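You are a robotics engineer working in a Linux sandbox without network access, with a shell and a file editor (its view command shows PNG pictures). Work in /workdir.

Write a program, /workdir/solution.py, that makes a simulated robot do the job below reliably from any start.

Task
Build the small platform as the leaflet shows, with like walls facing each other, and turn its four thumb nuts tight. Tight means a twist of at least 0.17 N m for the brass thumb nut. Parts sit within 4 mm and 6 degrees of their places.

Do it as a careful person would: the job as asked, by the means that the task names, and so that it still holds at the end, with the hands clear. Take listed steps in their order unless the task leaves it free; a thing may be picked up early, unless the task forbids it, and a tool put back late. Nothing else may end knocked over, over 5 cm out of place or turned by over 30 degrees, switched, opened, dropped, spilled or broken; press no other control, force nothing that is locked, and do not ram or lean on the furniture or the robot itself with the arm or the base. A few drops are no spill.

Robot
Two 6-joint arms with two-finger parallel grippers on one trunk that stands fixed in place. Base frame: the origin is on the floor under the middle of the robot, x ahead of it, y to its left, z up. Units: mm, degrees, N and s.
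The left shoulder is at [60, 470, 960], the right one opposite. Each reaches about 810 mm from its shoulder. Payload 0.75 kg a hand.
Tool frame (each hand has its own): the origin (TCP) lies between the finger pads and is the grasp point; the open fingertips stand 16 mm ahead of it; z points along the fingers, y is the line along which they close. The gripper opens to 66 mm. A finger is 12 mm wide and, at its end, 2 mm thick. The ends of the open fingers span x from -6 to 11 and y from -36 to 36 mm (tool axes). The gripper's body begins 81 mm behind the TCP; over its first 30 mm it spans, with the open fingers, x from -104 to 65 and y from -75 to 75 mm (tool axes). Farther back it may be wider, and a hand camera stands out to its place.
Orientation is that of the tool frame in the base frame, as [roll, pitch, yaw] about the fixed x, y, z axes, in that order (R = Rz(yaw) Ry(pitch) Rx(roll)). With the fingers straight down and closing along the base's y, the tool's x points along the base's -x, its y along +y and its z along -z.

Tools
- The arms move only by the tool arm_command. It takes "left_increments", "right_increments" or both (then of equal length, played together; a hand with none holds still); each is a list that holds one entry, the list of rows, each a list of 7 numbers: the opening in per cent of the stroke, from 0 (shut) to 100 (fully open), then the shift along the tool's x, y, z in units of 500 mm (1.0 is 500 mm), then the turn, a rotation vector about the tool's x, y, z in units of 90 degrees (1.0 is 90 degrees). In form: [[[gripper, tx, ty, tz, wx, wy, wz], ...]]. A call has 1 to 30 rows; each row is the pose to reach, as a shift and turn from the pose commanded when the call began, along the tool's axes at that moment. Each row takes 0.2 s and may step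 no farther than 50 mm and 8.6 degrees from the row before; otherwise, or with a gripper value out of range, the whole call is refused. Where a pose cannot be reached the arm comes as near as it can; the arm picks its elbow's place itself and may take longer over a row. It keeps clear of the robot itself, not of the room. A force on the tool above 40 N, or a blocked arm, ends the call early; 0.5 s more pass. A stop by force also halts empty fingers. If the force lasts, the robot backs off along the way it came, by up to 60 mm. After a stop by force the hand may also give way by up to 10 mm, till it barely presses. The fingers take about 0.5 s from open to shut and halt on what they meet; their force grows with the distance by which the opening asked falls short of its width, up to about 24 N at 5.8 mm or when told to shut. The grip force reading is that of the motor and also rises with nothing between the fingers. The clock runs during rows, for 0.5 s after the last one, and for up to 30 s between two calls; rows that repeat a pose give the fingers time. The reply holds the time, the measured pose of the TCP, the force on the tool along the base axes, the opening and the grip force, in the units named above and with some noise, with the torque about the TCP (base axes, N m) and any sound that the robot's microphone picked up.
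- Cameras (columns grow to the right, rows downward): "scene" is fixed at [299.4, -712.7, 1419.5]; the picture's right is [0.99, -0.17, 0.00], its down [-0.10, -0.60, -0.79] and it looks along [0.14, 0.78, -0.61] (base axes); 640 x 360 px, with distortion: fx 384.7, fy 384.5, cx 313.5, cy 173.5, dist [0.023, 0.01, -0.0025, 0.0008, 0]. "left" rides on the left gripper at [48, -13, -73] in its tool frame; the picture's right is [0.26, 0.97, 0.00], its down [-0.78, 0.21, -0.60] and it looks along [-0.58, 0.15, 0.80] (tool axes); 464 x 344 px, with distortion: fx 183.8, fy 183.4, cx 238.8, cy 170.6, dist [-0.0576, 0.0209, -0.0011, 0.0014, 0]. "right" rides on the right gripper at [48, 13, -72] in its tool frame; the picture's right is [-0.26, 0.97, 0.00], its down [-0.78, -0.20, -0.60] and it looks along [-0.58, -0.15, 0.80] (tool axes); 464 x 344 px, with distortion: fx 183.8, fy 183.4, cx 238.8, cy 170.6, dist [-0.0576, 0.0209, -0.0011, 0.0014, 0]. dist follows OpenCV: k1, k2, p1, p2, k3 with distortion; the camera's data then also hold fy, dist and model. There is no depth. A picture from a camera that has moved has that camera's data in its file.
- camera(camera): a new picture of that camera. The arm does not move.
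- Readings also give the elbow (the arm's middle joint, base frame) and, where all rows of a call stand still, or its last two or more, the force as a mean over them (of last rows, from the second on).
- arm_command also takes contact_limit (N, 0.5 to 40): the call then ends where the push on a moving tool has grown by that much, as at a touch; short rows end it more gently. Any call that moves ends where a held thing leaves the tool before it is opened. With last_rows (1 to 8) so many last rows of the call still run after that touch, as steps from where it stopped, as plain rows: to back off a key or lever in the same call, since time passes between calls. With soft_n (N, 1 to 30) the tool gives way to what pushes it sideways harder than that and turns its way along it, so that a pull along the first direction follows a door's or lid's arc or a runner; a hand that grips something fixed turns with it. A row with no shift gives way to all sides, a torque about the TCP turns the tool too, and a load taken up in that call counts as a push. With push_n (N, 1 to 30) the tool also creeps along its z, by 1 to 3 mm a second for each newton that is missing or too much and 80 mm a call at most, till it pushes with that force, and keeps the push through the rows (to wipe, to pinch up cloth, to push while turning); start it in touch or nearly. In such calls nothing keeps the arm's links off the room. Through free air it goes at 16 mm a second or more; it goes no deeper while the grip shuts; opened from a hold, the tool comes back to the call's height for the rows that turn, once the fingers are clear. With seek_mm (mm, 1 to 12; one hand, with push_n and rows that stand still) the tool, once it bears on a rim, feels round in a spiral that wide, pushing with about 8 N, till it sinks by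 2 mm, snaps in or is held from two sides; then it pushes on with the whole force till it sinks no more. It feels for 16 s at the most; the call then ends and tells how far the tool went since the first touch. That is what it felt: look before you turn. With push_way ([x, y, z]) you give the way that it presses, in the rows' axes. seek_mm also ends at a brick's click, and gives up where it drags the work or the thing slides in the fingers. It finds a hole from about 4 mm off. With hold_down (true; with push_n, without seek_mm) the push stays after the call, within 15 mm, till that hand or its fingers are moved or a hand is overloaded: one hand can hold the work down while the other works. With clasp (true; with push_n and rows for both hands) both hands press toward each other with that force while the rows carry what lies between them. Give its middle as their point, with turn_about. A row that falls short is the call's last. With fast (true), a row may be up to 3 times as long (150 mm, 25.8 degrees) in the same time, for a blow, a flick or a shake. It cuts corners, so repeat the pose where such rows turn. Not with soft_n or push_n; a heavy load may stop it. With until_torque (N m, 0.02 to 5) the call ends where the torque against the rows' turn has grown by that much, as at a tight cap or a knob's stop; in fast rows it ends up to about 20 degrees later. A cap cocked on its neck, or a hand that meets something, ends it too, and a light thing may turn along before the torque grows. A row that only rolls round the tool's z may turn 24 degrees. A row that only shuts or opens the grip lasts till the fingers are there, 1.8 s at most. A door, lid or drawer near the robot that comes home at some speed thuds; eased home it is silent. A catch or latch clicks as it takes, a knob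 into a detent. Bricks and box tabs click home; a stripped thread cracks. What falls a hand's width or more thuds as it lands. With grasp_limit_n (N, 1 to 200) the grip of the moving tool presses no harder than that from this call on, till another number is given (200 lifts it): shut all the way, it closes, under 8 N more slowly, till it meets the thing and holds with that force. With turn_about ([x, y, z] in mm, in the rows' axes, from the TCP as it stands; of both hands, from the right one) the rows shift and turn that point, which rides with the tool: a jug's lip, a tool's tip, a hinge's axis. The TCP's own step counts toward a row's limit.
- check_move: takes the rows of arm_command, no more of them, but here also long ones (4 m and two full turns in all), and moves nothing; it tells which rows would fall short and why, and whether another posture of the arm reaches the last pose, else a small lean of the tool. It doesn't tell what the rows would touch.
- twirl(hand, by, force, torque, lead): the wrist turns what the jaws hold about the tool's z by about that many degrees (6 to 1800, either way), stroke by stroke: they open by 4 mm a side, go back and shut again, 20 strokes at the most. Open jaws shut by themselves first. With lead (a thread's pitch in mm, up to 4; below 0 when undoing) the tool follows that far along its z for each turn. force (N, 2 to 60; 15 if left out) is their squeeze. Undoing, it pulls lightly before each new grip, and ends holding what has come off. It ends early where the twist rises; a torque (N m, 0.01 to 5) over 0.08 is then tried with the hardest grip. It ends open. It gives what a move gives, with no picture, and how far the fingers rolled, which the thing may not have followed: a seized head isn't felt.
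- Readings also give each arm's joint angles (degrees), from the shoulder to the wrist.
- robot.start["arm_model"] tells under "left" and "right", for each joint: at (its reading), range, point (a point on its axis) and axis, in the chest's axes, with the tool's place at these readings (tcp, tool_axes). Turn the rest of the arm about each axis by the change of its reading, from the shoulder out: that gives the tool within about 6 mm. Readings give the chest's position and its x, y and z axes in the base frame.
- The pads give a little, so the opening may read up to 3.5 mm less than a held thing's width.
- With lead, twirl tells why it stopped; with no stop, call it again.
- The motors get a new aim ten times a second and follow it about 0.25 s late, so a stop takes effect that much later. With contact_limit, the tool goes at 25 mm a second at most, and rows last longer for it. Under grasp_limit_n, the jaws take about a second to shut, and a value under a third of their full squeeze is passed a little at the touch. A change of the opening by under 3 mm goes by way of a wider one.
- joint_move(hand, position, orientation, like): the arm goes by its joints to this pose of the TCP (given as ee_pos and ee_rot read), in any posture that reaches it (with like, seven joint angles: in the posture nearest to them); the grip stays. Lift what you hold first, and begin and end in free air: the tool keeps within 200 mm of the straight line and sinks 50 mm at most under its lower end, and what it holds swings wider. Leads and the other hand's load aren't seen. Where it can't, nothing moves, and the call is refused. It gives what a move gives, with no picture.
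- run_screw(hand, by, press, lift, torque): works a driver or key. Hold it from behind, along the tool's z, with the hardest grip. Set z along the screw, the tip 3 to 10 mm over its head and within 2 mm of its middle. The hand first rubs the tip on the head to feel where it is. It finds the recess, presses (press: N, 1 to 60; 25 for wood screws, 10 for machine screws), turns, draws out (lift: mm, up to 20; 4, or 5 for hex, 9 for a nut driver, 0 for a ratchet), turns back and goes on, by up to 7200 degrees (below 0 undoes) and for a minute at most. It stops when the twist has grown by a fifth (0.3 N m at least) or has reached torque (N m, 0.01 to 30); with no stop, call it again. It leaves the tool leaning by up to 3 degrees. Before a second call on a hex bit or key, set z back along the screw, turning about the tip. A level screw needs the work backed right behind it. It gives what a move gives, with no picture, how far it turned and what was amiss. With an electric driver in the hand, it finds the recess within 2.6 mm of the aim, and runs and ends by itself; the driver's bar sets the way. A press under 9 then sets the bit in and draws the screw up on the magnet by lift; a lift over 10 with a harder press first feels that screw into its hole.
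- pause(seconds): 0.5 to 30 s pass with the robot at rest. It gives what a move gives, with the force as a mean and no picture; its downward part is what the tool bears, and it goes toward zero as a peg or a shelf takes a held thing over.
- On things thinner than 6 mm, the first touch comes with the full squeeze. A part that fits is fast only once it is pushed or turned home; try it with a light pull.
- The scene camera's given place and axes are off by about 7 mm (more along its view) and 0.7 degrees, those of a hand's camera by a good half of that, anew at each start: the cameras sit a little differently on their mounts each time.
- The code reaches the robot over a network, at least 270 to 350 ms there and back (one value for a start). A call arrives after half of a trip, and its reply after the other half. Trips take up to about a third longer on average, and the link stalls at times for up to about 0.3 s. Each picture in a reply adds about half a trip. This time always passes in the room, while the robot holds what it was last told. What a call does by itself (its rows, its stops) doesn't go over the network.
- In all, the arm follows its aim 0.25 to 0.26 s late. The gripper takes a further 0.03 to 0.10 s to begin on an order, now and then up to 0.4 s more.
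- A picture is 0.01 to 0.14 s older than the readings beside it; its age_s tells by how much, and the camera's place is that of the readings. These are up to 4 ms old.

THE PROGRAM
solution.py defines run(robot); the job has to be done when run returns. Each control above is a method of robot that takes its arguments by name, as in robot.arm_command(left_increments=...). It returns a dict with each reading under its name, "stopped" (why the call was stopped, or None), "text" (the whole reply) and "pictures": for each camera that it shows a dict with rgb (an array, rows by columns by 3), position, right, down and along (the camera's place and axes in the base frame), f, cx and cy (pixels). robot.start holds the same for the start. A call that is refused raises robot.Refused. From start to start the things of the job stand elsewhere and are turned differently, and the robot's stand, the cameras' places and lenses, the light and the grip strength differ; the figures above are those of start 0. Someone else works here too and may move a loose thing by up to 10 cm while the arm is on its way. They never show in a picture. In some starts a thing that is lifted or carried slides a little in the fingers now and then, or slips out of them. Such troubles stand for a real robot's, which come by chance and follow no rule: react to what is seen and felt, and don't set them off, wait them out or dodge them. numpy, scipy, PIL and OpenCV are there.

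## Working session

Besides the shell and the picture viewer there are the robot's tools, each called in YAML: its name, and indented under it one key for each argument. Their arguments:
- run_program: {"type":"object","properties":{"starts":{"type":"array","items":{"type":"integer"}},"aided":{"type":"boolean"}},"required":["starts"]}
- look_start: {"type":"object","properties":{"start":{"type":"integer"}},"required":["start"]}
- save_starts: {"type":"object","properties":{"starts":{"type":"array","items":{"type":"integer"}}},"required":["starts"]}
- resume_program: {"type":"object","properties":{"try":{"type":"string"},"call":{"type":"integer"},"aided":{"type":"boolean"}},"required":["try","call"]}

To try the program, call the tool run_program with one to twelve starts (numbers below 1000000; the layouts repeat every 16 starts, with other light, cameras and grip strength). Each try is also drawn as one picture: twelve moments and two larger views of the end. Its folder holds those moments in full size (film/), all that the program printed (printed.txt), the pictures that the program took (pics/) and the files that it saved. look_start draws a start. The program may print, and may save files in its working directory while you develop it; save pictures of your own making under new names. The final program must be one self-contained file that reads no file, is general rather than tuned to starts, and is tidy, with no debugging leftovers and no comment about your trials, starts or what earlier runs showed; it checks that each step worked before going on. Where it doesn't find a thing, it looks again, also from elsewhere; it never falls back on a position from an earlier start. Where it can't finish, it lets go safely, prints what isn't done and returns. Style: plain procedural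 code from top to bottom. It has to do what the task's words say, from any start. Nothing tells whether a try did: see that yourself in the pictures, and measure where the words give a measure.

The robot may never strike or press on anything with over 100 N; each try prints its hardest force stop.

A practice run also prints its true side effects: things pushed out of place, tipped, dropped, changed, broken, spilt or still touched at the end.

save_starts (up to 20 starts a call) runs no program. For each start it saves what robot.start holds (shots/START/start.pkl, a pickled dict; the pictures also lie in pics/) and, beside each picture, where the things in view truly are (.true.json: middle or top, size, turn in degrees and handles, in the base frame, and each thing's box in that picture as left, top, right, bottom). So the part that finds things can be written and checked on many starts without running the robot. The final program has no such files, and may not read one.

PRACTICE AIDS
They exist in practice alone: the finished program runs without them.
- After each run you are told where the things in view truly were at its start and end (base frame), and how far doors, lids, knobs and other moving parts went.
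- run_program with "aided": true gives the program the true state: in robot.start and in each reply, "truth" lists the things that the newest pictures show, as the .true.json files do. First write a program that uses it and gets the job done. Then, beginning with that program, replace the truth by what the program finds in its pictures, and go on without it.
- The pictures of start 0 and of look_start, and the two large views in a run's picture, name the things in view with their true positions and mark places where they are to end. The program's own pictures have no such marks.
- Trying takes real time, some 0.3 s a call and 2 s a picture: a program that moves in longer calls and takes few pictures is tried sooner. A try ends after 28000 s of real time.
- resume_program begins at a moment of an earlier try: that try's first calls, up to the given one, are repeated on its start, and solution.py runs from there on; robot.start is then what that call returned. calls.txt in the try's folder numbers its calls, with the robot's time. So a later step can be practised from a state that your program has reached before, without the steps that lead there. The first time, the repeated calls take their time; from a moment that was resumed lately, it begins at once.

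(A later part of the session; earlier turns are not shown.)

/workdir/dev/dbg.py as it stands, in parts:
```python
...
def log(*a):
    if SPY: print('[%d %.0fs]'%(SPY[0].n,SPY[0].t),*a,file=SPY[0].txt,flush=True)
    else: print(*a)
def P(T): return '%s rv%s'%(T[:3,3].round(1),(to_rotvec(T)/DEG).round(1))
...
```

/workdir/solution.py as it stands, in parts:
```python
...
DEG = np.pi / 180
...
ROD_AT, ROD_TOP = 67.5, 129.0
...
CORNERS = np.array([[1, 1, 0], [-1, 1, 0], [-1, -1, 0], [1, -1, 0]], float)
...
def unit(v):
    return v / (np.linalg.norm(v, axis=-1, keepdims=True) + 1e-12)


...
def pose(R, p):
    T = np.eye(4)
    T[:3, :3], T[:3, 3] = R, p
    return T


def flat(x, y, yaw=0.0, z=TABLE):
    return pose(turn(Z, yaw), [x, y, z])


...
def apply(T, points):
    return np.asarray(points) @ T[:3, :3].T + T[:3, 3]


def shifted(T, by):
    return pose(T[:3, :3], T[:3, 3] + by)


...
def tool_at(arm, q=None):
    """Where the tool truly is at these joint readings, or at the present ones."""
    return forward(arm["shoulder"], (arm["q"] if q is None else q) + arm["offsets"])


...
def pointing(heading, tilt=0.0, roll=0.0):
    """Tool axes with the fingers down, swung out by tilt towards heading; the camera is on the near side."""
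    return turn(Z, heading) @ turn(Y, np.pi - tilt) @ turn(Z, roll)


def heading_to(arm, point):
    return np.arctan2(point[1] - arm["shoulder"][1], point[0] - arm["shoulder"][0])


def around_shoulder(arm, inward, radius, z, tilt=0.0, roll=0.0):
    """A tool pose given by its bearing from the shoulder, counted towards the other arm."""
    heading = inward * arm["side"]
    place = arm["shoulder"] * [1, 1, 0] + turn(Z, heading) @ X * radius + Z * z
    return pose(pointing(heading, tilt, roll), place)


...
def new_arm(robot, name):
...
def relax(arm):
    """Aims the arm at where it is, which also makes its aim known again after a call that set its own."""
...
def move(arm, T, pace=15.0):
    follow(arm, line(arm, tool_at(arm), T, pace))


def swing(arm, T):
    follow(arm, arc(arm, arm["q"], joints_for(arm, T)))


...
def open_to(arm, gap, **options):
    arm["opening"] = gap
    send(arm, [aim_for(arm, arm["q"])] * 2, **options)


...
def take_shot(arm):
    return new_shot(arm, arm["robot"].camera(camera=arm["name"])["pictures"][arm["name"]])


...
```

```bash
cd /workdir && cat src/p2_motion.py && cat src/p3_vision.py
```

```text
# ---------------------------------------------------------------- moving a soft arm

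# How far each joint's aim must lead before friction lets the joint follow.
FRICTION = np.array([0.27, 0.75, 0.5, 0.25, 0.25, 0.4]) * DEG
SHAKE = np.array([0.3, 0.95, -0.8, 0.4, 0.4, 0.5]) * DEG


def new_arm(robot, name):
    side = 1 if name == "right" else -1
    axes = np.array([[-0.256 * side, 0.967, 0], [-0.7755, -0.2052 * side, -0.597], [-0.577, -0.1527 * side, 0.802]])
    arm = {"robot": robot, "name": name, "side": side, "shoulder": SHOULDER[name].copy(), "offsets": np.zeros(6),
           "mount": pose(Rotation.from_matrix(axes.T).as_matrix(), [48, 13 * side, -72]),
           "bias": np.zeros(6), "opening": STROKE, "held": None, "grip": None, "aim": None}
    take_readings(arm, robot.start)
    return arm


def take_readings(arm, reply):
    """Notes a reply's readings; the finer position reading polishes the joint angles."""
    name, side = arm["name"], arm["side"]
    q = np.delete(reply[name + "_joint angles"], 2) * [side, 1, 1, side, 1, side] * DEG
    place = forward(SHOULDER[name], q)[:3, 3]
    J = np.array([forward(SHOULDER[name], q + step)[:3, 3] - place for step in np.eye(6) * 0.01 * DEG]).T * 100
    arm["q"] = q + np.linalg.solve(J.T @ J + np.eye(6), J.T @ (reply[name + "_ee_pos"] - place)) * DEG
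    arm["gap"] = reply[name + "_finger_gap"]
    arm["force"] = np.array(reply[name + "_wrist_force"])
    arm["torque"] = np.array(reply[name + "_ft_torque"])
    if arm["held"]:
        arm["held"]["T"] = tool_at(arm) @ arm["grip"]


def aim_for(arm, q):
    """The aim under which the joints, sagging but without friction, would rest at q."""
    fore = np.sin(q[1] + q[2])
    outward = forward(arm["shoulder"], q)[:3, 2] @ turn(Z, q[0])[:, 0]
    sag = np.array([0, 0.9 * np.sin(q[1] + ELBOW_BEND) + 0.65 * fore, 0.58 * fore + 0.35 * outward, 0, 0, 0]) * DEG
    return q - sag + arm["bias"]


def relax(arm):
    """Aims the arm at where it is, which also makes its aim known again after a call that set its own."""
    arm["aim"] = aim_for(arm, arm["q"])
    T = forward(SHOULDER[arm["name"]], arm["aim"])
    like = np.insert(arm["aim"] * [arm["side"], 1, 1, arm["side"], 1, arm["side"]] / DEG, 2, 0)
    angles = Rotation.from_matrix(T[:3, :3]).as_euler("xyz", degrees=True)
    take_readings(arm, arm["robot"].joint_move(hand=arm["name"], position=T[:3, 3].tolist(),
                                               orientation=angles.tolist(), like=like.tolist()))


def send(arm, aims, **options):
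    """Plays joint aims, one a row."""
    shoulder, percent = SHOULDER[arm["name"]], float(np.clip(100 * arm["opening"] / STROKE, 0, 100))
    for first in range(0, len(aims), 30):
        chunk, back = aims[first:first + 30], inverse(forward(shoulder, arm["aim"]))
        steps = [back @ forward(shoulder, aim) for aim in chunk]
        rows = [[percent] + (step[:3, 3] / 500).tolist() + (to_rotvec(step) / (90 * DEG)).tolist() for step in steps]
        reply = arm["robot"].arm_command(**{arm["name"] + "_increments": [rows]}, **options)
        arm["aim"] = chunk[-1]
        take_readings(arm, reply)
        if reply["stopped"]:
            relax(arm)
            raise Trouble(f"the {arm['name']} arm was stopped: {reply['stopped']}")


def follow(arm, path):
    """Leads the joints along a path of readings, each aim ahead by the friction of the joints that move."""
    path = np.array([arm["q"]] + list(path))
    aims = []
    for k in range(1, len(path)):
        way = path[min(k + 1, len(path) - 1)] - path[max(k - 3, 0)]
        aims.append(aim_for(arm, path[k]) + FRICTION * np.clip(way / (0.12 * DEG), -1, 1))
    send(arm, in_short_rows(arm, aims) + aims[-1:])


def in_short_rows(arm, aims):
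    """The aims, with more put in between wherever a step is longer than a row may be."""
    rows = [arm["aim"]]
    for aim in aims:
        last = rows[-1]
        step = inverse(forward(arm["shoulder"], last)) @ forward(arm["shoulder"], aim)
        count = 1 + int(max(np.linalg.norm(step[:3, 3]) / 47, np.linalg.norm(to_rotvec(step)) / (8.3 * DEG)))
        rows += list(np.linspace(last, aim, count + 1)[1:])
    return rows[1:]


def line(arm, start, end, pace):
    """Joint path for a straight tool path, pace mm a row."""
    shift, rotvec = end[:3, 3] - start[:3, 3], to_rotvec(end[:3, :3] @ start[:3, :3].T)
    count = 1 + int(max(np.linalg.norm(shift) / pace, np.linalg.norm(rotvec) / (6 * DEG)))
    return [joints_for(arm, twisted(start, np.r_[shift, rotvec] * k / count)) for k in range(1, count + 1)]


def arc(arm, start, end):
    """Joint path straight between two postures, easing into its end."""
    probes = [tool_at(arm, q) for q in np.linspace(start, end, 9)]
    steps = [inverse(a) @ b for a, b in zip(probes, probes[1:])]
    count = 1 + int(8 * max(max(np.linalg.norm(s[:3, 3]) / 40, np.linalg.norm(to_rotvec(s)) / (7.5 * DEG))
                            for s in steps))
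    return [start + (end - start) * k / count for k in list(range(1, count)) + [count - 0.3, count]]


def move(arm, T, pace=15.0):
    follow(arm, line(arm, tool_at(arm), T, pace))


def swing(arm, T):
    follow(arm, arc(arm, arm["q"], joints_for(arm, T)))


def shake_in(arm, q):
    """A small fading wobble of the aim, which takes the friction's hold off the joints."""
    aim = aim_for(arm, q)
    wobble = [aim + SHAKE * size * (-1) ** k for k, size in enumerate(np.linspace(1.4, 0.5, 10))]
    send(arm, in_short_rows(arm, wobble + [aim]))
    arm["bias"] = np.clip(arm["bias"] + 0.5 * (q - arm["q"]), -1.5 * DEG, 1.5 * DEG)


def open_to(arm, gap, **options):
    arm["opening"] = gap
    send(arm, [aim_for(arm, arm["q"])] * 2, **options)


# ---------------------------------------------------------------- edge models
# A model is a table of edge points: place, direction, the normals of the two faces that meet there,
# and, for the outline of a round bar, its signed radius (the place is then on the axis).

def straight_edge(a, b, face1, face2, count, radius=0.0, trim=0.0):
    a, b = np.array(a, float), np.array(b, float)
    along = trim + (1 - 2 * trim) * (np.arange(count)[:, None] + 0.5) / count
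    return np.hstack([a + along * (b - a), np.tile(np.r_[unit(b - a), face1, face2, radius], (count, 1))])


def round_bar(a, b, radius, count):
    return np.vstack([straight_edge(a, b, Z, Z, count, side * radius) for side in (1, -1)])


def round_edge(centre, radius, count, face, outer=False):
    angles = np.arange(count) * 2 * np.pi / count
    out, faces = np.c_[np.cos(angles), np.sin(angles), np.zeros(count)], np.tile(face, (count, 1))
    return np.hstack([centre + radius * out, np.cross(Z, out), out if outer else faces, faces, np.zeros((count, 1))])


def square_edge(centre, half_x, half_y, counts, face, outer=False):
    corners = centre + CORNERS * [half_x, half_y, 0]
    return np.vstack([straight_edge(corners[k], corners[(k + 1) % 4], out if outer else face, face, counts[k % 2])
                      for k, out in enumerate([Y, -X, -Y, X])])


def block_edges(kind, counts):
    half_x, half_y, height = SIZE[kind]
    uprights = [straight_edge(c * [half_x, half_y, 0], c * [half_x, half_y, 0] + Z * height, c * X, c * Y, counts[2])
                for c in CORNERS]
    return np.vstack([square_edge(Z * height, half_x, half_y, counts, Z, True),
                      square_edge(Z * 0, half_x, half_y, counts, -Z, True)] + uprights)


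def fourfold(parts):
    edges = np.vstack(parts)
    return np.vstack([np.hstack([(edges[:, :12].reshape(-1, 3) @ turn(Z, k * 90 * DEG).T).reshape(-1, 12),
                                 edges[:, 12:]]) for k in range(4)])


def post_edges():
    half, slot, floor = 12.4, 3.5, 6.5
    side = [straight_edge([half, half, 0], [half, half, 100], X, Y, 16)]
    side += [straight_edge([half, s * slot, 0], [half, s * slot, 100], X, X, 8) for s in (1, -1)]
    for z, face in ((0, -Z), (100, Z)):
        side.append(straight_edge([floor, -slot, z], [floor, slot, z], face, face, 1))
        for s in (1, -1):
            side.append(straight_edge([half, s * slot, z], [half, s * half, z], X, face, 3, trim=0.1))
            side.append(straight_edge([half, s * slot, z], [floor, s * slot, z], face, face, 1))
    return np.vstack([fourfold(side), round_edge(Z * 100, 3.6, 8, Z), round_edge(Z * 0, 3.6, 8, -Z)])


def finger_edges(gap):
    edges = []
    for s in (1, -1):
        far_tip, near_tip, far_root, back_tip, back_root = (np.array(
            [[-1.96, 0, 15.9], [8.06, 0, 15.9], [-26.88, 6.98, -55], [8.06, 2.34, 15.9], [17.1, 20.6, -27.5]])
            + Y * gap / 2) * [1, s, 1]
        edges += [straight_edge(far_tip, far_root, -s * Y, -s * Y, 24, trim=0.03),
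                  straight_edge(far_tip, near_tip, -s * Y, -s * Y, 4, trim=0.15),
                  straight_edge(back_tip, back_root, X, X, 16, trim=0.05)]
    return np.vstack(edges)


ROD = np.array([ROD_AT, ROD_AT, 0])
EDGES = {
    "base": np.vstack([block_edges("base", (24, 24, 1)),
                       fourfold([square_edge(ROD + Z * BASE_TOP, 13.4, 13.4, (3, 3), Z),
                                 round_bar(ROD + Z * 16, ROD + Z * 110, 3, 14),
                                 round_bar(ROD + Z * 112, ROD + Z * 126, 3, 6)])]),
    "post": post_edges(),
    "panel": block_edges("panel", (24, 1, 16)),
    "plate": np.vstack([block_edges("plate", (24, 24, 1)), fourfold([round_edge(ROD + Z * 6, 4.3, 10, Z)])]
                       + [square_edge(np.array([x, 0, 6]), 12, 20, (5, 7), Z) for x in (26, -26)]),
    "nut": np.vstack([round_edge(Z * 16, 12.1, 24, Z, True), round_edge(Z * 0, 12.1, 24, -Z, True),
                      round_edge(Z * 16, 3.2, 10, Z), round_edge(Z * 0, 3.2, 10, -Z),
                      round_bar(Z * 0, Z * 16, 12.1, 4)]),
}
# A finger as two convex pieces, with y counted from its pad.
FINGER_PIECES = [
    np.array([[-2, 0, 16], [8, 0, 16], [-2, 2.4, 16], [8, 2.4, 16],
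              [-23, 5.8, -43], [20.3, 5.8, -43], [-23, 27, -43], [20.3, 27, -43]]),
    np.array([[x, y, z] for x, z in ((-23, -42), (20, -40), (26, -45), (29, -52), (26, -62), (24, -85), (-24, -85),
                                     (-28, -58)) for y in (6, 33)])]


def new_thing(kind, T, **more):
    return {"kind": kind, "T": T, "edges": EDGES.get(kind), "size": SIZE.get(kind), "seat": None, **more}


def middle_of(thing):
    return apply(thing["T"], Z * thing["size"][2] / 2)


def box_corners(thing):
    floor = CORNERS * thing["size"]
    return np.vstack([floor, floor + Z * thing["size"][2]])


# ---------------------------------------------------------------- pictures

def to_pixels(shot, points):
    """Pixels of points given in the camera's frame."""
    side = np.hypot(points[..., 0], points[..., 1])
    depth = np.maximum(points[..., 2], side / 3 + 1e-6)
    x, y = points[..., 0] / depth, points[..., 1] / depth
    k1, k2, p1, p2, k3 = shot["dist"]
    r = x * x + y * y
    gain = 1 + r * (k1 + r * (k2 + r * k3))
    bent = np.stack([x * gain + 2 * p1 * x * y + p2 * (r + 2 * x * x),
                     y * gain + p1 * (r + 2 * y * y) + 2 * p2 * x * y], -1)
    return bent * shot["focal"] + shot["centre"]


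def project(shot, points):
    return to_pixels(shot, apply(inverse(shot["T"]), points))


def sample(image, pixels):
    """The image's values at the nearest pixels; beyond its border, the border's."""
    cols = np.clip(np.rint(pixels[..., 0]), 0, image.shape[1] - 1).astype(np.intp)
    rows = np.clip(np.rint(pixels[..., 1]), 0, image.shape[0] - 1).astype(np.intp)
    return image[rows, cols]


def place_shot(shot):
    """Sets a picture's camera pose from its arm's calibration."""
    shot["tool"] = tool_at(shot["arm"], shot["q"])
    shot["T"] = shot["tool"] @ shot["arm"]["mount"]


def mask_fingers(shot):
    """Notes which pixels show the room and not the hand's own fingers."""
    free = np.zeros(shot["rgb"].shape[:2], np.uint8)
    free[1:-25, 1:-1] = 1
    for side in (1, -1):
        for piece in FINGER_PIECES:
            corners = apply(inverse(shot["arm"]["mount"]), (piece + Y * shot["gap"] / 2) * [1, side, 1])
            points = np.linspace(corners[:, None], corners[None], 12).reshape(-1, 3)
            pixels = to_pixels(shot, points[points[:, 2] > 0.5 * np.hypot(points[:, 0], points[:, 1])])
            if len(pixels) > 2:
                cv2.fillConvexPoly(free, cv2.convexHull(np.rint(pixels).astype(np.int32)), 0)
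    shot["free"] = cv2.erode(free, np.ones((5, 5), np.uint8)) > 0


def new_shot(arm, picture):
    rgb = np.asarray(picture["rgb"])
    light = (rgb.astype(np.float32) / 128) ** 2.2  # blur is even in linear light, so edges are located there
    channels = light @ np.array([[0.33, 1.5, 0], [0.34, -1.5, 1.5], [0.33, 0, -1.5]], np.float32)
    shot = {"arm": arm, "q": arm["q"].copy(), "gap": arm["gap"], "rgb": rgb, "dist": np.array(picture["dist"]),
            "focal": np.array([picture["f"], picture["fy"]]), "centre": np.array([picture["cx"], picture["cy"]]),
            "channels": cv2.GaussianBlur(channels, (0, 0), 0.6)}
    place_shot(shot)
    mask_fingers(shot)
    return shot


def take_shot(arm):
    return new_shot(arm, arm["robot"].camera(camera=arm["name"])["pictures"][arm["name"]])


# ---------------------------------------------------------------- fitting models to pictures

def hidden(eye, points, things):
    """Which points lie behind or inside one of the things, seen from the eye."""
    result = np.zeros(len(points), bool)
    for thing in things:
        R = thing["T"][:3, :3]
        half = np.array(thing["size"]) * ([0.75, 0.75, 0.5] if thing["kind"] == "nut" else [1, 1, 0.5]) - 0.7
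        start, way = (eye - middle_of(thing)) @ R, (points - eye) @ R + 1e-9
        a, b = (-half - start) / way, (half - start) / way
        enter, leave = np.minimum(a, b).max(1), np.maximum(a, b).min(1)
        result |= (enter < leave) & (enter < 1) & (leave > 0)
    return result


def seen_edges(shot, thing, others):
    """Places and directions, in the thing's frame, of its edge points that the picture should show."""
    edges, eye = thing["edges"], shot["T"][:3, 3]
    view, way, radius = apply(inverse(thing["T"]), eye) - edges[:, :3], edges[:, 3:6], edges[:, 12:]
    across = view - way * np.sum(view * way, 1, keepdims=True)
    near = np.minimum(abs(radius) / (np.linalg.norm(across, axis=1, keepdims=True) + 1e-6), 1)
    across, view = unit(across), unit(view)
    points = edges[:, :3] + radius * np.sqrt(1 - near ** 2) * np.cross(way, across) + abs(radius) * near * across
    facing = np.maximum(np.sum(view * edges[:, 6:9], 1), np.sum(view * edges[:, 9:12], 1))
    keep = np.where(radius[:, 0] != 0, near[:, 0] < 0.7, facing > 0.06)
    placed = apply(thing["T"], points)
    keep &= sample(shot["free"], project(shot, placed))
    if keep.any():
        keep[keep] = ~hidden(eye, placed[keep], others)
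    return points[keep], way[keep]


def edges_across(shot, pixels, along, width):
    """Offsets and strengths of the picture's edges on short lines across the model's edges."""
    normals = along[:, ::-1] * [1, -1]
    offsets = np.arange(-int(5 * width) - 4, int(5 * width) + 5) * 0.5
    lines = pixels[:, None] + offsets[None, :, None] * normals[:, None]
    profile = sum(cv2.remap(shot["channels"], (lines + k * along[:, None]).astype(np.float32), None,
                            cv2.INTER_CUBIC, borderMode=cv2.BORDER_REPLICATE) for k in (-1, 0, 1)) / 3
    slope = np.linalg.norm(profile[:, 2:] - profile[:, :-2], axis=2)
    before, here, after = slope[:, :-2], slope[:, 1:-1], slope[:, 2:]
    found = offsets[2:-2] + np.clip(0.25 * (after - before) / np.maximum(2 * here - before - after, 1e-6), -0.25, 0.25)
    contrast = here / (profile[:, 2:-2, 0] + 0.08)
    strength = contrast ** 2 / (contrast ** 2 + 0.1 ** 2) * np.sqrt(np.minimum(contrast / 0.5, 1))
    return normals, found, strength * ((here >= before) & (here > after))


def fit(pairs, place, spread, widths, others):
    """Adjusts parameters until the models' edges lie on the pictures' edges.

    pairs lists (shot, thing); place(x) sets their poses from the parameters, which are expected within
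    spread of zero; widths are the search widths in pixels, round by round. Returns for each pair how many
    edge points found support and how many were in view.
    """
    def relative(u):
        place(u * spread)
        return np.array([(inverse(shot["T"]) @ thing["T"])[:3].ravel() for shot, thing in pairs])

    u = np.zeros(len(spread))
    for width in widths:
        nudged = np.array([relative(u + step) for step in np.eye(len(u)) * 1e-3])
        now = relative(u)
        slopes, found, strength, owner = [], [], [], []
        for k, (shot, thing) in enumerate(pairs):
            points, ways = seen_edges(shot, thing, others)
            if not len(points):
                continue
            M = now[k].reshape(3, 4)
            seen = apply(M, points)
            pixels = to_pixels(shot, seen)
            along = unit(to_pixels(shot, seen + 0.1 * ways @ M[:, :3].T) - pixels)
            normals, offsets, strengths = edges_across(shot, pixels, along, width)
            pull = np.sum((to_pixels(shot, seen[:, None] + 0.01 * np.eye(3)) - pixels[:, None]) * normals[:, None], 2)
            lever = (pull[:, :, None] * np.c_[points, np.ones(len(points))][:, None]).reshape(-1, 12)
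            slopes.append(lever @ (nudged[:, k] - now[k]).T * 1e5)
            found.append(offsets)
            strength.append(strengths)
            owner += [k] * len(points)
        if not owner:
            return np.zeros((len(pairs), 2))
        J, found, strength, change = np.vstack(slopes), np.vstack(found), np.vstack(strength), np.zeros(len(u))
        for _ in range(6):
            weights = strength * np.exp(-0.5 * ((found - (J @ change)[:, None]) / width) ** 2)
            total = weights.sum(1)
            support = total / (total + 0.25)
            weighted = J.T * (support / (4 * width ** 2))
            change = np.linalg.solve(weighted @ J + np.eye(len(u)),
                                     weighted @ ((weights * found).sum(1) / (total + 1e-9)) - u)
        u += change
    place(u * spread)
    return np.c_[np.bincount(owner, support * 1.25, len(pairs)), np.bincount(owner, minlength=len(pairs))]


def share(tally):
    """The share of edge points with support; low where hardly any were in view."""
    return tally[:, 0].sum() / max(tally[:, 1].sum(), 20)
```

```bash
cd /workdir && cat dev/dbg.py && cat dev/x4.py && cat dev/tile.py && cat dev/mont.py
```

```text
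# ---- dev hooks
import pickle, time, traceback, sys
np.set_printoptions(precision=2,suppress=True,linewidth=220)
class Spy:
    def __init__(s,robot):
        s.r=robot; s.start=robot.start; s.Refused=robot.Refused; s.n=0; s.t=robot.start.get('t',0); s.last={k:v for k,v in robot.start.items() if k not in('pictures','truth')}
        s.f=open('log.pkl','wb'); s.txt=open('log.txt','w'); s.truth=robot.start.get('truth',[]); s.truths=[s.truth]; s.tag=None
    def __getattr__(s,name):
        def f(**kw):
            r=getattr(s.r,name)(**kw); s.n+=1
            if 't' in r: s.t=r['t']; s.last={k:v for k,v in r.items() if k not in('pictures','truth')}
            if name=='camera' and 'truth' in r: s.truth=r['truth']; s.truths.append(s.truth)
            if r.get('stopped'): log('STOPPED',name,r['stopped'])
            for l in r['text'].split('\n'):
                if not l.startswith(('left','right','chest','t:','taken')): log('TEXT',l)
            rr=dict(r); rr['pictures']={c:{k:v for k,v in p.items() if k!='rgb'} for c,p in r.get('pictures',{}).items()}
            pickle.dump(dict(n=s.n,name=name,kw=kw,r=rr,tag=s.tag),s.f); s.f.flush()
            return r
        return f
SPY=[]
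def log(*a):
    if SPY: print('[%d %.0fs]'%(SPY[0].n,SPY[0].t),*a,file=SPY[0].txt,flush=True)
    else: print(*a)
def P(T): return '%s rv%s'%(T[:3,3].round(1),(to_rotvec(T)/DEG).round(1))
def draw(shot,things,others=None,sc=2,gam=.7):
    im=(255*(shot['rgb'][...,::-1]/255.)**gam).astype(np.uint8)
    im=cv2.resize(im,None,fx=sc,fy=sc,interpolation=cv2.INTER_CUBIC)
    for c in cv2.findContours(shot['free'].astype(np.uint8),cv2.RETR_LIST,cv2.CHAIN_APPROX_SIMPLE)[0]: cv2.polylines(im,[(c*sc).astype(np.int32)],True,(255,100,0))
    for t in things:
        if t['edges'] is None: continue
        p,_=seen_edges(shot,t,things if others is None else others)
        for u in project(shot,apply(t['T'],p)): cv2.circle(im,tuple(int(x) for x in((u+.5)*sc-.5)*16),12 if sc>1.2 else 6,(0,255,0),-1,16,4)
    return im
def run(robot):
    SPY.append(Spy(robot)); t0=time.process_time()
    try: main(SPY[0])
    except Exception:
        log(traceback.format_exc()); print('CRASH',traceback.format_exc().strip().split('\n')[-1])
    log('END cpu %.0f'%(time.process_time()-t0))
def view_of(arm,point,z,tilt,roll,aside=0.):
    for more in np.arange(0,60,5)*DEG:
        R=pointing(heading_to(arm,point)+aside,tilt+more,roll)
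        T=pose(R,point-R[:,2]*(z-point[2])/-R[2,2]-R[:,0]*10)
        if reachable(arm,shifted(T,Z*30)): return T
def main(robot):
    arms=[new_arm(robot,n) for n in('left','right')]
    for a in arms:
        relax(a); swing(a,around_shoulder(a,0,230,1050))
    robot.camera(camera='scene')
    for a in arms:
        robot.tag='finger'; swing(a,around_shoulder(a,20*DEG,400,1030))
        for g in(STROKE,40):
            open_to(a,g); take_shot(a)
        a['opening']=0; robot.tag='survey'
        for az,r,t in[(-10,250,5),(25,270,5),(58,340,5),(58,490,22),(25,490,22),(-8,470,22)]:
            swing(a,around_shoulder(a,az*DEG,r,1060,t*DEG,-15*DEG*a['side'])); take_shot(a)
        b=np.array([t for tr in robot.truths for t in tr if t['name']=='platform base'][0]['centre'])-[0,0,50]; robot.tag='view'
        for z,t,ro,aside in[(1000,10,-100,0),(940,0,-45,0),(960,30,0,35),(960,30,0,-35),(940,0,45,0),(1000,10,100,0)]:
            T=view_of(a,b,z,t*DEG,ro*DEG,aside*DEG)
            if T is None: log('no view',a['name'],z,t,ro,aside); continue
            log(P(T),joints_for(a,T)/DEG); swing(a,T); take_shot(a)
        swing(a,around_shoulder(a,0,230,1050))
#!/usr/bin/env python3
"""tile.py out cols scale files..."""
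import sys,cv2,numpy as np,os
out,cols,sc=sys.argv[1],int(sys.argv[2]),float(sys.argv[3])
ims=[]
for f in sys.argv[4:]:
    crop=None
    if '@' in f: f,c=f.split('@'); crop=list(map(int,c.split(',')))
    im=cv2.imread(f)
    if crop: im=im[crop[1]:crop[3],crop[0]:crop[2]]
    im=cv2.resize(im,None,fx=sc,fy=sc,interpolation=cv2.INTER_CUBIC if sc>=1 else cv2.INTER_AREA)
    g=float(os.environ.get('G',1))
    if g!=1: im=(255*(im/255.)**(1/g)).astype(np.uint8)
    cv2.putText(im,os.path.basename(f)[:-4],(3,14),0,0.5,(0,255,255),1); ims.append(im)
H=max(i.shape[0] for i in ims);W=max(i.shape[1] for i in ims)
rows=(len(ims)+cols-1)//cols
o=np.zeros((rows*H,cols*W,3),np.uint8)
for k,i in enumerate(ims): o[k//cols*H:k//cols*H+i.shape[0],k%cols*W:k%cols*W+i.shape[1]]=i
cv2.imwrite('/workdir/v/'+out+'.png',o)
import pickle,cv2,numpy as np,json
ims=[]
for s in range(16):
    st=pickle.load(open(f'shots/{s}/start.pkl','rb'))
    p=st['pictures']['scene']
    im=p['rgb'][...,::-1].copy(); cv2.putText(im,str(s),(5,20),0,0.7,(0,255,255),2)
    ims.append(im)
    print(s,p['position'],p['along'],p['f'],st['left_ee_pos'],st['right_ee_pos'], st['chest position'])
    seen={}
    for c in ['scene','left','right']:
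        for t in json.load(open(f'shots/{s}/pics/000_{c}.true.json'))['things']:
            seen[(t['name'],tuple(t['centre']))]=t
    print('   ','; '.join(f"{k[0].split()[0][:5]+k[0].split()[-1][:4]} {k[1][0]:.0f},{k[1][1]:.0f},{k[1][2]:.0f} y{t['yaw']:.0f}" for k,t in sorted(seen.items())))
for j in range(4):
    cv2.imwrite(f'v/m{j}.png',np.vstack([np.hstack(ims[4*j+i*2:4*j+i*2+2]) for i in range(2)]))
```

View /workdir/start0/pics/000_scene.png

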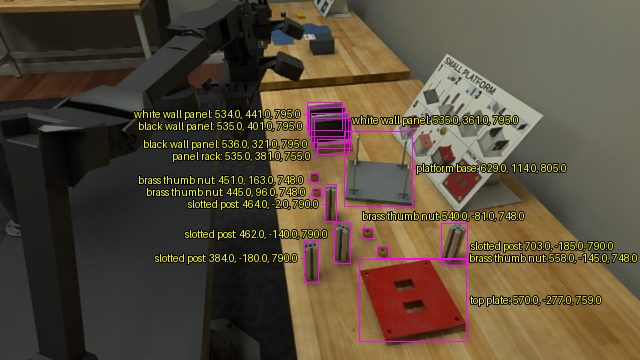

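```bash
cd /workdir && ls runs/008_start0 runs/008_start0/pics | head -80; python3 dev/mont.py
```

```text
runs/008_start0:
calls.txt
film
film.png
log.pkl
log.txt
pics
printed.txt
solution.py

runs/008_start0/pics:
000_left.json
000_left.png
000_right.json
000_right.png
000_scene.json
000_scene.png
006_scene.json
006_scene.png
009_left.json
009_left.png
012_left.json
012_left.png
014_left.json
014_left.png
017_left.json
017_left.png
019_left.json
019_left.png
022_left.json
022_left.png
024_left.json
024_left.png
027_left.json
027_left.png
029_left.json
029_left.png
032_left.json
032_left.png
034_left.json
034_left.png
037_left.json
037_left.png
039_left.json
039_left.png
042_left.json
042_left.png
047_right.json
047_right.png
050_right.json
050_right.png
052_right.json
052_right.png
055_right.json
055_right.png
057_right.json
057_right.png
060_right.json
060_right.png
062_right.json
062_right.png
065_right.json
065_right.png
068_right.json
068_right.png
070_right.json
070_right.png
073_right.json
073_right.png
075_right.json
075_right.png
078_right.json
078_right.png
080_right.json
080_right.png
0 [ 299.4 -712.7 1419.5] [ 0.1364  0.7821 -0.608 ] 384.7 [311.0, 168.2, 1059.8] [277.1, -81.0, 1070.8] [-0.1, -0.2, 960.2]
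    blackpane 535,401,795 y1; blackpane 536,321,795 y1; brassnut 445,96,748 y90; brassnut 451,163,748 y-175; brassnut 540,-81,748 y131; brassnut 558,-145,748 y67; panelrack 535,381,755 y-89; platfbase 629,114,805 y162; slottpost 384,-180,790 y93; slottpost 462,-140,790 y53; slottpost 464,-2,790 y-15; slottpost 703,-185,790 y110; topplat 570,-277,759 y-88; whitepane 534,441,795 y1; whitepane 535,361,795 y1
1 [ 199.9  573.5 1490.4] [ 0.2688 -0.6259 -0.7321] 349.6 [280.3, 71.1, 1044.8] [355.2, -219.5, 1048.6] [-0.0, -0.0, 960.2]
    blackpane 481,198,795 y-9; blackpane 494,277,795 y-9; brassnut 293,-310,748 y-9; brassnut 295,294,748 y-32; brassnut 302,88,748 y166; brassnut 556,-199,748 y-97; panelrack 491,258,755 y-99; platerest 467,-384,748 y-76; platfbase 498,-3,805 y142; slottpost 288,-148,790 y-106; slottpost 389,-251,790 y4; slottpost 439,-168,790 y-29; slottpost 459,-223,790 y-137; topplat 467,-384,759 y-76; whitepane 488,238,795 y-9; whitepane 500,317,795 y-9
2 [ 133.4  878.7 1881.7] [ 0.2262 -0.6023 -0.7656] 498.4 [335.9, 110.6, 995.2] [384.5, -264.9, 977.7] [-0.1, -0.0, 960.1]
    blackpane 473,210,795 y-20; blackpane 501,285,795 y-20; brassnut 345,382,748 y100; brassnut 354,-353,748 y-8; brassnut 430,434,748 y-143; brassnut 667,-158,748 y-138; panelrack 494,267,755 y-110; platfbase 525,30,805 y177; slottpost 340,-168,790 y-85; slottpost 343,18,790 y69; slottpost 360,-82,790 y-99; slottpost 622,176,790 y-140; topplat 557,-303,759 y-122; whitepane 487,248,795 y-20; whitepane 515,323,795 y-20
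3 [ 124.3  642.5 1463. ] [ 0.3196 -0.7026 -0.6357] 418.8 [277.3, 83.7, 1069.4] [362.2, -207.7, 1014.9] [0.0, 0.1, 960.2]
    blackpane 406,168,795 y-1; blackpane 407,248,795 y-1; brassnut 318,55,748 y40; brassnut 526,153,748 y-131; brassnut 591,-193,748 y31; brassnut 640,-161,748 y88; panelrack 407,228,755 y-91; platerest 570,-403,748 y-102; platfbase 468,16,805 y-94; slottpost 283,-86,790 y-30; slottpost 350,-306,790 y-78; slottpost 487,-118,790 y44; slottpost 531,-173,790 y3; topplat 570,-403,759 y-102; whitepane 407,208,795 y-1; whitepane 408,288,795 y-1
4 [ 346.9  466.5 1623.4] [ 0.1467 -0.5286 -0.8361] 363.4 [308.1, 175.2, 1080.3] [328.3, -129.6, 1048.8] [0.2, -0.0, 960.1]
    blackpane 526,207,795 y-14; blackpane 545,285,795 y-14; brassnut 331,125,748 y-174; brassnut 354,226,748 y55; brassnut 367,68,748 y73; brassnut 419,223,748 y-162; panelrack 540,266,755 y-104; platerest 405,-382,748 y-62; platfbase 553,23,805 y24; slottpost 392,-8,790 y-132; slottpost 461,-166,790 y40; slottpost 636,-173,790 y15; slottpost 767,-235,790 y-83; topplat 405,-382,759 y-62; whitepane 536,246,795 y-14; whitepane 555,324,795 y-14
5 [ 126.4  746.9 1381.1] [ 0.4095 -0.6702 -0.6189] 444.1 [377.0, 180.4, 998.4] [386.2, -157.0, 975.1] [-0.0, 0.0, 959.9]
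    blackpane 463,285,795 y-13; blackpane 481,363,795 y-13; brassnut 359,380,748 y-175; brassnut 370,221,748 y-25; brassnut 417,-91,748 y-3; brassnut 502,-35,748 y-69; panelrack 477,344,755 y-103; platerest 395,-335,748 y-107; platfbase 554,116,805 y102; slottpost 299,102,790 y28; slottpost 315,-161,790 y-97; slottpost 380,-201,790 y-172; slottpost 395,-142,790 y-93; topplat 395,-335,759 y-107; whitepane 472,324,795 y-13; whitepane 490,402,795 y-13
6 [ 6.000e-01 -3.963e+02  1.621e+03] [ 0.5059  0.4462 -0.7382] 485.1 [350.0, 228.6, 1027.6] [345.7, -66.4, 994.3] [0.2, 0.1, 959.9]
    blackpane 579,246,795 y-4; blackpane 584,326,795 y-4; brassnut 315,18,748 y-22; brassnut 401,473,748 y-140; brassnut 471,375,748 y-131; brassnut 638,-31,748 y-75; panelrack 583,306,755 y-94; platfbase 496,74,805 y-93; slottpost 318,-38,790 y-111; slottpost 457,272,790 y50; slottpost 463,-148,790 y-101; slottpost 583,-118,790 y-43; topplat 468,-317,759 y-66; whitepane 582,286,795 y-4; whitepane 587,365,795 y-4
7 [-137.3 -500.3 1856.6] [ 0.423   0.441  -0.7916] 498.4 [433.2, 310.2, 1028.7] [335.9, -106.0, 954.2] [0.1, 0.2, 959.8]
    blackpane 499,324,795 y-12; blackpane 516,402,795 y-12; brassnut 232,-92,748 y99; brassnut 280,-43,748 y30; brassnut 321,71,748 y-24; brassnut 409,314,748 y96; leaflleaf 743,128,873 y-87; panelrack 512,382,755 y-102; platfbase 504,149,805 y8; slottpost 302,120,790 y-119; slottpost 347,-40,790 y-85; slottpost 354,232,790 y131; slottpost 595,15,790 y-21; topplat 401,-218,759 y-80; whitepane 508,363,795 y-12; whitepane 525,441,795 y-12
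8 [-211.2  725.8 2201.7] [ 0.3702 -0.4913 -0.7884] 498.4 [349.4, 50.5, 1018.1] [461.3, -357.7, 1006.6] [0.1, 0.1, 960.2]
    blackpane 474,257,795 y8; blackpane 485,178,795 y8; brassnut 373,-165,748 y-18; brassnut 381,217,748 y-50; brassnut 447,-160,748 y-29; brassnut 653,240,748 y-78; panelrack 477,238,755 y-82; platfbase 570,-15,805 y3; slottpost 344,-258,790 y-20; slottpost 506,-198,790 y72; slottpost 591,-178,790 y117; slottpost 696,-222,790 y45; topplat 396,-474,759 y-71; whitepane 469,297,795 y8; whitepane 480,218,795 y8
9 [ 151.6  204.3 1776.4] [ 0.1567 -0.2099 -0.9651] 442.6 [320.5, 149.1, 1004.8] [370.6, -192.4, 1016.4] [-0.1, 0.1, 960.0]
    blackpane 377,283,795 y-18; blackpane 402,359,795 y-18; brassnut 271,208,748 y-91; brassnut 327,-146,748 y-57; brassnut 480,-177,748 y92; brassnut 526,212,748 y154; leaflleaf 726,55,873 y-89; panelrack 396,340,755 y-108; platfbase 386,65,805 y106; slottpost 405,-122,790 y176; slottpost 434,-76,790 y82; slottpost 519,-90,790 y-142; slottpost 557,-198,790 y131; topplat 345,-339,759 y-81; whitepane 390,321,795 y-18; whitepane 414,397,795 y-18
10 [ -105.1 -1087.7  2043.9] [ 0.3099  0.6527 -0.6914] 498.4 [366.1, 201.5, 992.6] [344.8, -71.8, 988.9] [0.0, -0.2, 960.1]
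    blackpane 412,401,795 y2; blackpane 415,321,795 y2; brassnut 309,187,748 y164; brassnut 333,-184,748 y119; brassnut 559,-25,748 y-108; brassnut 578,281,748 y46; panelrack 413,381,755 y-88; platfbase 471,108,805 y-89; slottpost 313,-75,790 y133; slottpost 400,-112,790 y-129; slottpost 451,-62,790 y59; slottpost 629,73,790 y163; topplat 536,-292,759 y-95; whitepane 411,441,795 y2; whitepane 414,361,795 y2
11 [ 145.9 -675.9 1482.5] [ 0.2495  0.7023 -0.6668] 365.4 [335.0, 250.4, 1016.8] [278.6, -75.0, 1065.8] [-0.1, -0.2, 960.0]
    blackpane 510,287,795 y-3; blackpane 514,367,795 y-3; brassnut 288,468,748 y168; brassnut 317,3,748 y-10; brassnut 368,7,748 y-114; panelrack 513,347,755 y-93; platfbase 365,150,805 y-3; slottpost 390,-74,790 y32; slottpost 426,-137,790 y134; slottpost 511,40,790 y-24; slottpost 613,123,790 y-83; topplat 401,-318,759 y-109; whitepane 512,327,795 y-3; whitepane 516,406,795 y-3
12 [ 205.2  809.3 1489.9] [ 0.2268 -0.6965 -0.6808] 377.0 [315.4, 160.3, 1074.1] [330.7, -123.0, 1009.9] [-0.0, -0.0, 960.0]
    blackpane 560,352,795 y16; blackpane 582,275,795 y16; brassnut 452,-129,748 y-141; brassnut 454,281,748 y102; brassnut 496,505,748 y-111; brassnut 643,47,748 y114; panelrack 565,333,755 y-74; platfbase 490,90,805 y-88; slottpost 365,251,790 y-143; slottpost 385,-63,790 y176; slottpost 513,-73,790 y-133; slottpost 677,-118,790 y0; topplat 496,-273,759 y-118; whitepane 549,390,795 y16; whitepane 571,314,795 y16
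13 [ 123.2 -529.6 1640.8] [ 0.3862  0.452  -0.8041] 384.1 [347.7, 56.9, 986.3] [366.8, -198.6, 996.0] [-0.2, 0.1, 959.9]
    blackpane 591,222,795 y30; blackpane 631,153,795 y30; brassnut 351,371,748 y72; brassnut 383,162,748 y-166; brassnut 525,-197,748 y177; brassnut 600,-210,748 y98; panelrack 601,205,755 y-60; platfbase 505,-6,805 y180; slottpost 319,-222,790 y-122; slottpost 480,-211,790 y-89; slottpost 565,-148,790 y55; slottpost 678,56,790 y-178; topplat 486,-386,759 y-71; whitepane 571,257,795 y30; whitepane 611,187,795 y30
14 [ 108.4 -835.3 1777.8] [ 0.2344  0.6606 -0.7132] 498.4 [378.6, 272.8, 1074.0] [336.7, -105.4, 1032.6] [0.2, -0.1, 959.9]
    blackpane 441,457,795 y35; blackpane 487,392,795 y35; brassnut 329,-140,748 y-152; brassnut 329,357,748 y-130; brassnut 432,-146,748 y-107; brassnut 643,417,748 y73; leaflleaf 724,116,873 y-85; panelrack 452,441,755 y-55; platfbase 476,174,805 y-96; slottpost 273,-132,790 y-12; slottpost 396,-18,790 y-120; slottpost 493,36,790 y-60; slottpost 563,-37,790 y25; topplat 489,-278,759 y-96; whitepane 418,490,795 y35; whitepane 464,425,795 y35
15 [ 186.7  994.9 1605.6] [ 0.2249 -0.7381 -0.6361] 498.4 [339.0, 100.1, 1016.3] [326.4, -134.8, 1029.7] [0.3, -0.0, 960.0]
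    blackpane 558,263,795 y-11; blackpane 574,342,795 y-11; brassnut 330,287,748 y162; brassnut 392,378,748 y131; brassnut 407,-137,748 y-45; brassnut 523,-178,748 y73; panelrack 570,322,755 y-101; platerest 479,-335,748 y-70; platfbase 459,79,805 y-11; slottpost 523,-125,790 y127; slottpost 562,-61,790 y78; slottpost 631,7,790 y-123; slottpost 704,-320,790 y-110; topplat 479,-335,759 y-70; whitepane 566,303,795 y-11; whitepane 582,381,795 y-11
```

```bash
cd /workdir && cat > dev/build.sh <<'EOF'
#!/bin/sh
# build.sh [dev files...]
cd /workdir && cat src/p[0-9]*.py "$@" > solution.py && python3 -c "import ast;ast.parse(open('solution.py').read())" && wc -l solution.py
EOF
chmod +x dev/build.sh
cat > dev/x5.py <<'EOF'
def tb(robot,name):
    robot.camera(camera='scene')
    return [t for t in robot.truth if t['name']==name]
def main(robot):
    arms=[new_arm(robot,n) for n in('left','right')]
    L,Rr=arms
    L['offsets']=np.array([1.96,0,.7,-6.28,-1,-1.2])*DEG; L['shoulder']+=[-5.6,5.4,-2.4]
    Rr['offsets']=np.array([.74,.2,.1,-2.47,.6,3.1])*DEG; Rr['shoulder']+=[1.6,2.8,-.3]
    for a in arms:
        relax(a); swing(a,around_shoulder(a,0,230,1050))
    b=tb(robot,'platform base')[0]; log(b)
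    B=flat(*b['centre'][:2],b['yaw']*DEG)
    rods=apply(B,CORNERS*ROD_AT)
    a=L
    rod=min(rods,key=lambda p:np.linalg.norm((p-a['shoulder'])[:2]))
    R=pointing(heading_to(a,rod),20*DEG,0)
    G=pose(R,rod+Z*45-R[:,0]*3-R[:,2]*6)
    a['opening']=40
    swing(a,shifted(G,Z*150-R[:,2]*0)); move(a,G); take_shot(a)
    open_to(a,0); log('gap',a['gap']); take_shot(a); log(tb(robot,'platform base'))
    d=unit((rod-B[:3,3]))
    for k in range(1,4):
        move(a,shifted(G,d*25*k),6); log(P(tool_at(a)),a['force'],tb(robot,'platform base'))
    G2=shifted(G,d*75)
    for k in range(1,4):
        move(a,shifted(G2,-X*25*k),6); log(P(tool_at(a)),a['force'],tb(robot,'platform base'))
    take_shot(a)
    open_to(a,40); move(a,shifted(tool_at(a),Z*150)); log(tb(robot,'platform base'))
EOF
dev/build.sh dev/dbg.py dev/x5.py
```

```text
601 solution.py
```

run_program:
  starts: [1]
  aided: true

```text
start 1: the program ran to its end; ended at 42 s after 27 calls; force stops 0; side effects: none; picture: runs/009_start1/film.png
truly, at the start (base frame, mm): platform base middle [498.0, -3.0, 805.0], turned 142.0 degrees; slotted post middle [288.0, -148.0, 790.0], turned -106.0 degrees; slotted post middle [389.0, -251.0, 790.0], turned 4.0 degrees; slotted post middle [439.0, -168.0, 790.0], turned -29.0 degrees; slotted post middle [459.0, -223.0, 790.0], turned -137.0 degrees; white wall panel middle [500.0, 317.0, 795.0], turned -9.0 degrees; black wall panel middle [494.0, 277.0, 795.0], turned -9.0 degrees; black wall panel middle [481.0, 198.0, 795.0], turned -9.0 degrees; white wall panel middle [488.0, 238.0, 795.0], turned -9.0 degrees; top plate middle [467.0, -384.0, 759.0], turned -76.0 degrees; brass thumb nut middle [295.0, 294.0, 748.0], turned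 -32.0 degrees; brass thumb nut middle [302.0, 88.0, 748.0], turned 166.0 degrees; brass thumb nut middle [293.0, -310.0, 748.0], turned -9.0 degrees; brass thumb nut middle [556.0, -199.0, 748.0], turned -97.0 degrees; plate rest middle [467.0, -384.0, 748.0], turned -76.0 degrees; panel rack middle [491.0, 258.0, 755.0], turned -99.0 degrees
truly, at the end (base frame, mm): platform base middle [452.0, 85.0, 805.0], turned 163.0 degrees; slotted post middle [288.0, -148.0, 790.0], turned -106.0 degrees; slotted post middle [389.0, -251.0, 790.0], turned 4.0 degrees; slotted post middle [439.0, -168.0, 790.0], turned -29.0 degrees; slotted post middle [459.0, -223.0, 790.0], turned -137.0 degrees; white wall panel middle [504.0, 329.0, 795.0], turned -12.0 degrees; black wall panel middle [496.0, 290.0, 795.0], turned -12.0 degrees; black wall panel middle [479.0, 211.0, 795.0], turned -12.0 degrees; white wall panel middle [487.0, 250.0, 795.0], turned -12.0 degrees; top plate middle [467.0, -384.0, 759.0], turned -76.0 degrees; brass thumb nut middle [295.0, 294.0, 748.0], turned -32.0 degrees; brass thumb nut middle [302.0, 88.0, 748.0], turned 166.0 degrees; brass thumb nut middle [293.0, -310.0, 748.0], turned -9.0 degrees; panel rack middle [491.0, 270.0, 755.0], turned -102.0 degrees; plate rest middle [467.0, -384.0, 748.0], turned -76.0 degrees; leaflet middle [795.0, 3.0, 873.0], turned -91.0 degrees
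```

```bash
cd /workdir && cat runs/009_start1/log.txt | cut -c1-330; ls runs/009_start1/pics
```

```text
[5 9s] {'name': 'platform base', 'centre': [498.0, -3.0, 805.0], 'size': [180.0, 180.0, 129.0], 'yaw': 142.0, 'tilt': 0, 'foot_top_z': [740.0, 869.0]}
[9 19s] gap 2.8
[11 19s] [{'name': 'platform base', 'centre': [497.0, -3.0, 805.0], 'size': [180.0, 180.0, 129.0], 'yaw': 143.0, 'tilt': 0, 'foot_top_z': [740.0, 870.0]}]
[13 22s] [477.9 105.8 793.2] rv[ 58.1 149.8 -10.5] [ 4.1 -7.4 -0.7] [{'name': 'platform base', 'centre': [493.0, 13.0, 805.0], 'size': [180.0, 180.0, 129.0], 'yaw': 145.0, 'tilt': 0, 'foot_top_z': [740.0, 869.0]}]
[15 25s] [474.6 130.6 793.7] rv[ 58.1 149.5 -11.1] [ 3.1 -6.9  1.1] [{'name': 'platform base', 'centre': [488.0, 38.0, 805.0], 'size': [180.0, 180.0, 129.0], 'yaw': 144.0, 'tilt': 0, 'foot_top_z': [740.0, 869.0]}]
[17 28s] [469.1 150.8 794.1] rv[ 58.9 149.3 -11.1] [ 3.3 -8.6 -0.9] [{'name': 'platform base', 'centre': [483.0, 59.0, 805.0], 'size': [180.0, 180.0, 129.0], 'yaw': 145.0, 'tilt': 0, 'foot_top_z': [740.0, 869.0]}]
[19 30s] [452.9 160.6 794.2] rv[ 57.7 149.5 -10.5] [ 3.1 -4.9  0.1] [{'name': 'platform base', 'centre': [475.0, 70.0, 805.0], 'size': [180.0, 180.0, 129.0], 'yaw': 150.0, 'tilt': 0, 'foot_top_z': [740.0, 869.0]}]
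[21 33s] [433.7 166.6 794.2] rv[ 56.1 149.8  -9.9] [ 6.2 -3.8  0.1] [{'name': 'platform base', 'centre': [465.0, 79.0, 805.0], 'size': [180.0, 180.0, 129.0], 'yaw': 156.0, 'tilt': 0, 'foot_top_z': [740.0, 869.0]}]
[23 36s] [410.8 168.8 794.6] rv[ 55.4 150.3 -10. ] [ 5.6 -1.7  0. ] [{'name': 'platform base', 'centre': [452.0, 85.0, 805.0], 'size': [180.0, 180.0, 129.0], 'yaw': 163.0, 'tilt': 0, 'foot_top_z': [740.0, 869.0]}]
[27 42s] [{'name': 'platform base', 'centre': [452.0, 85.0, 805.0], 'size': [180.0, 180.0, 129.0], 'yaw': 163.0, 'tilt': 0, 'foot_top_z': [740.0, 869.0]}]
[27 42s] END cpu 0
000_left.json
000_left.png
000_right.json
000_right.png
000_scene.json
000_scene.png
006_scene.json
006_scene.png
010_left.json
010_left.png
012_left.json
012_left.png
013_scene.json
013_scene.png
015_scene.json
015_scene.png
017_scene.json
017_scene.png
019_scene.json
019_scene.png
021_scene.json
021_scene.png
023_scene.json
023_scene.png
025_scene.json
025_scene.png
026_left.json
026_left.png
030_scene.json
030_scene.png
```

View /workdir/runs/009_start1/film.png

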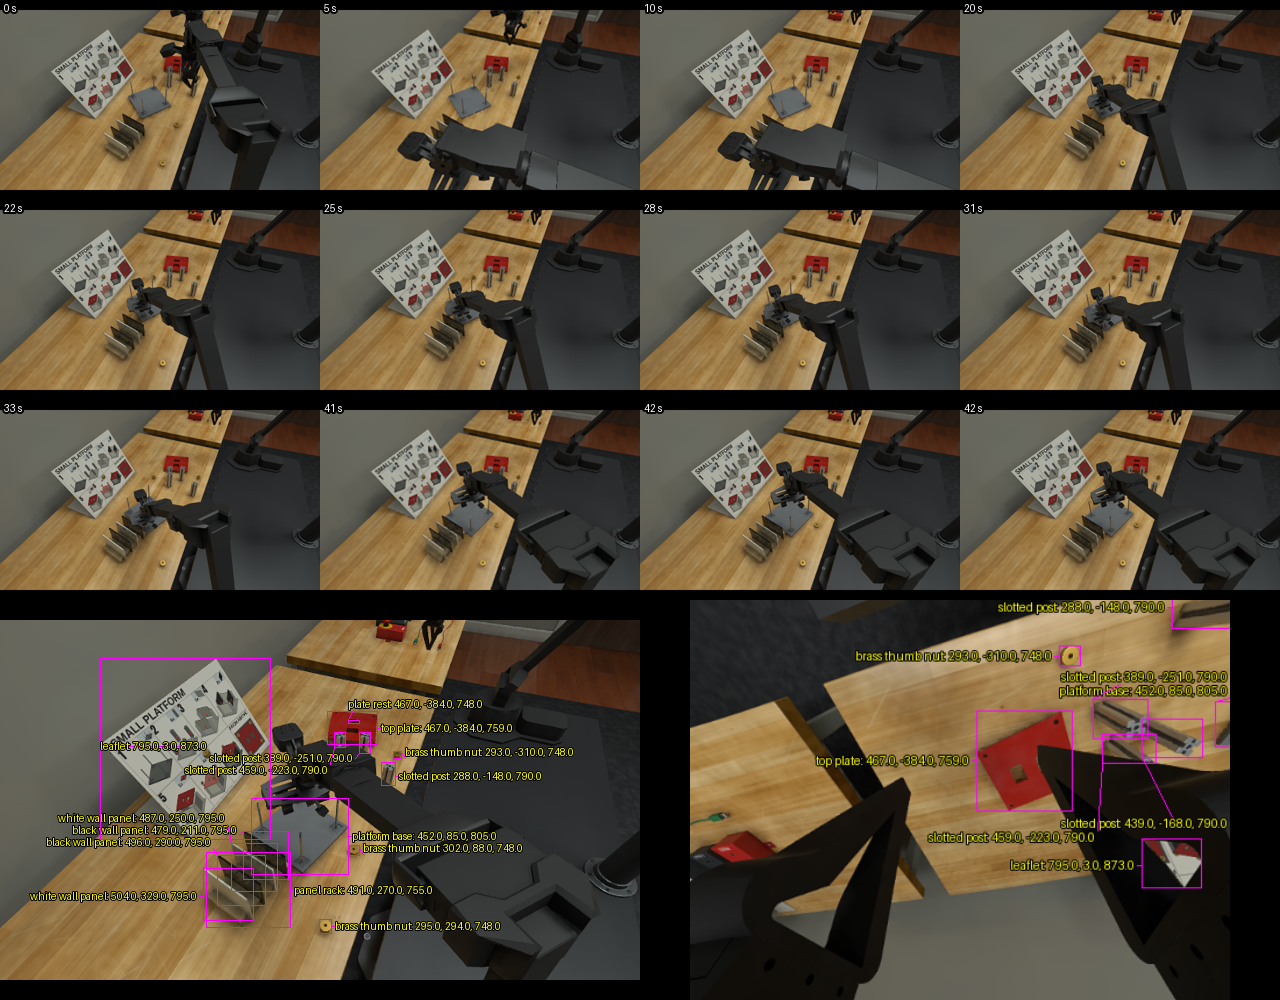

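```bash
cd /workdir
python3 dev/tile.py a 4 0.8 $(ls runs/008_start6/pics/*_left.png | tail -14) 
```

```text
(no output)
```

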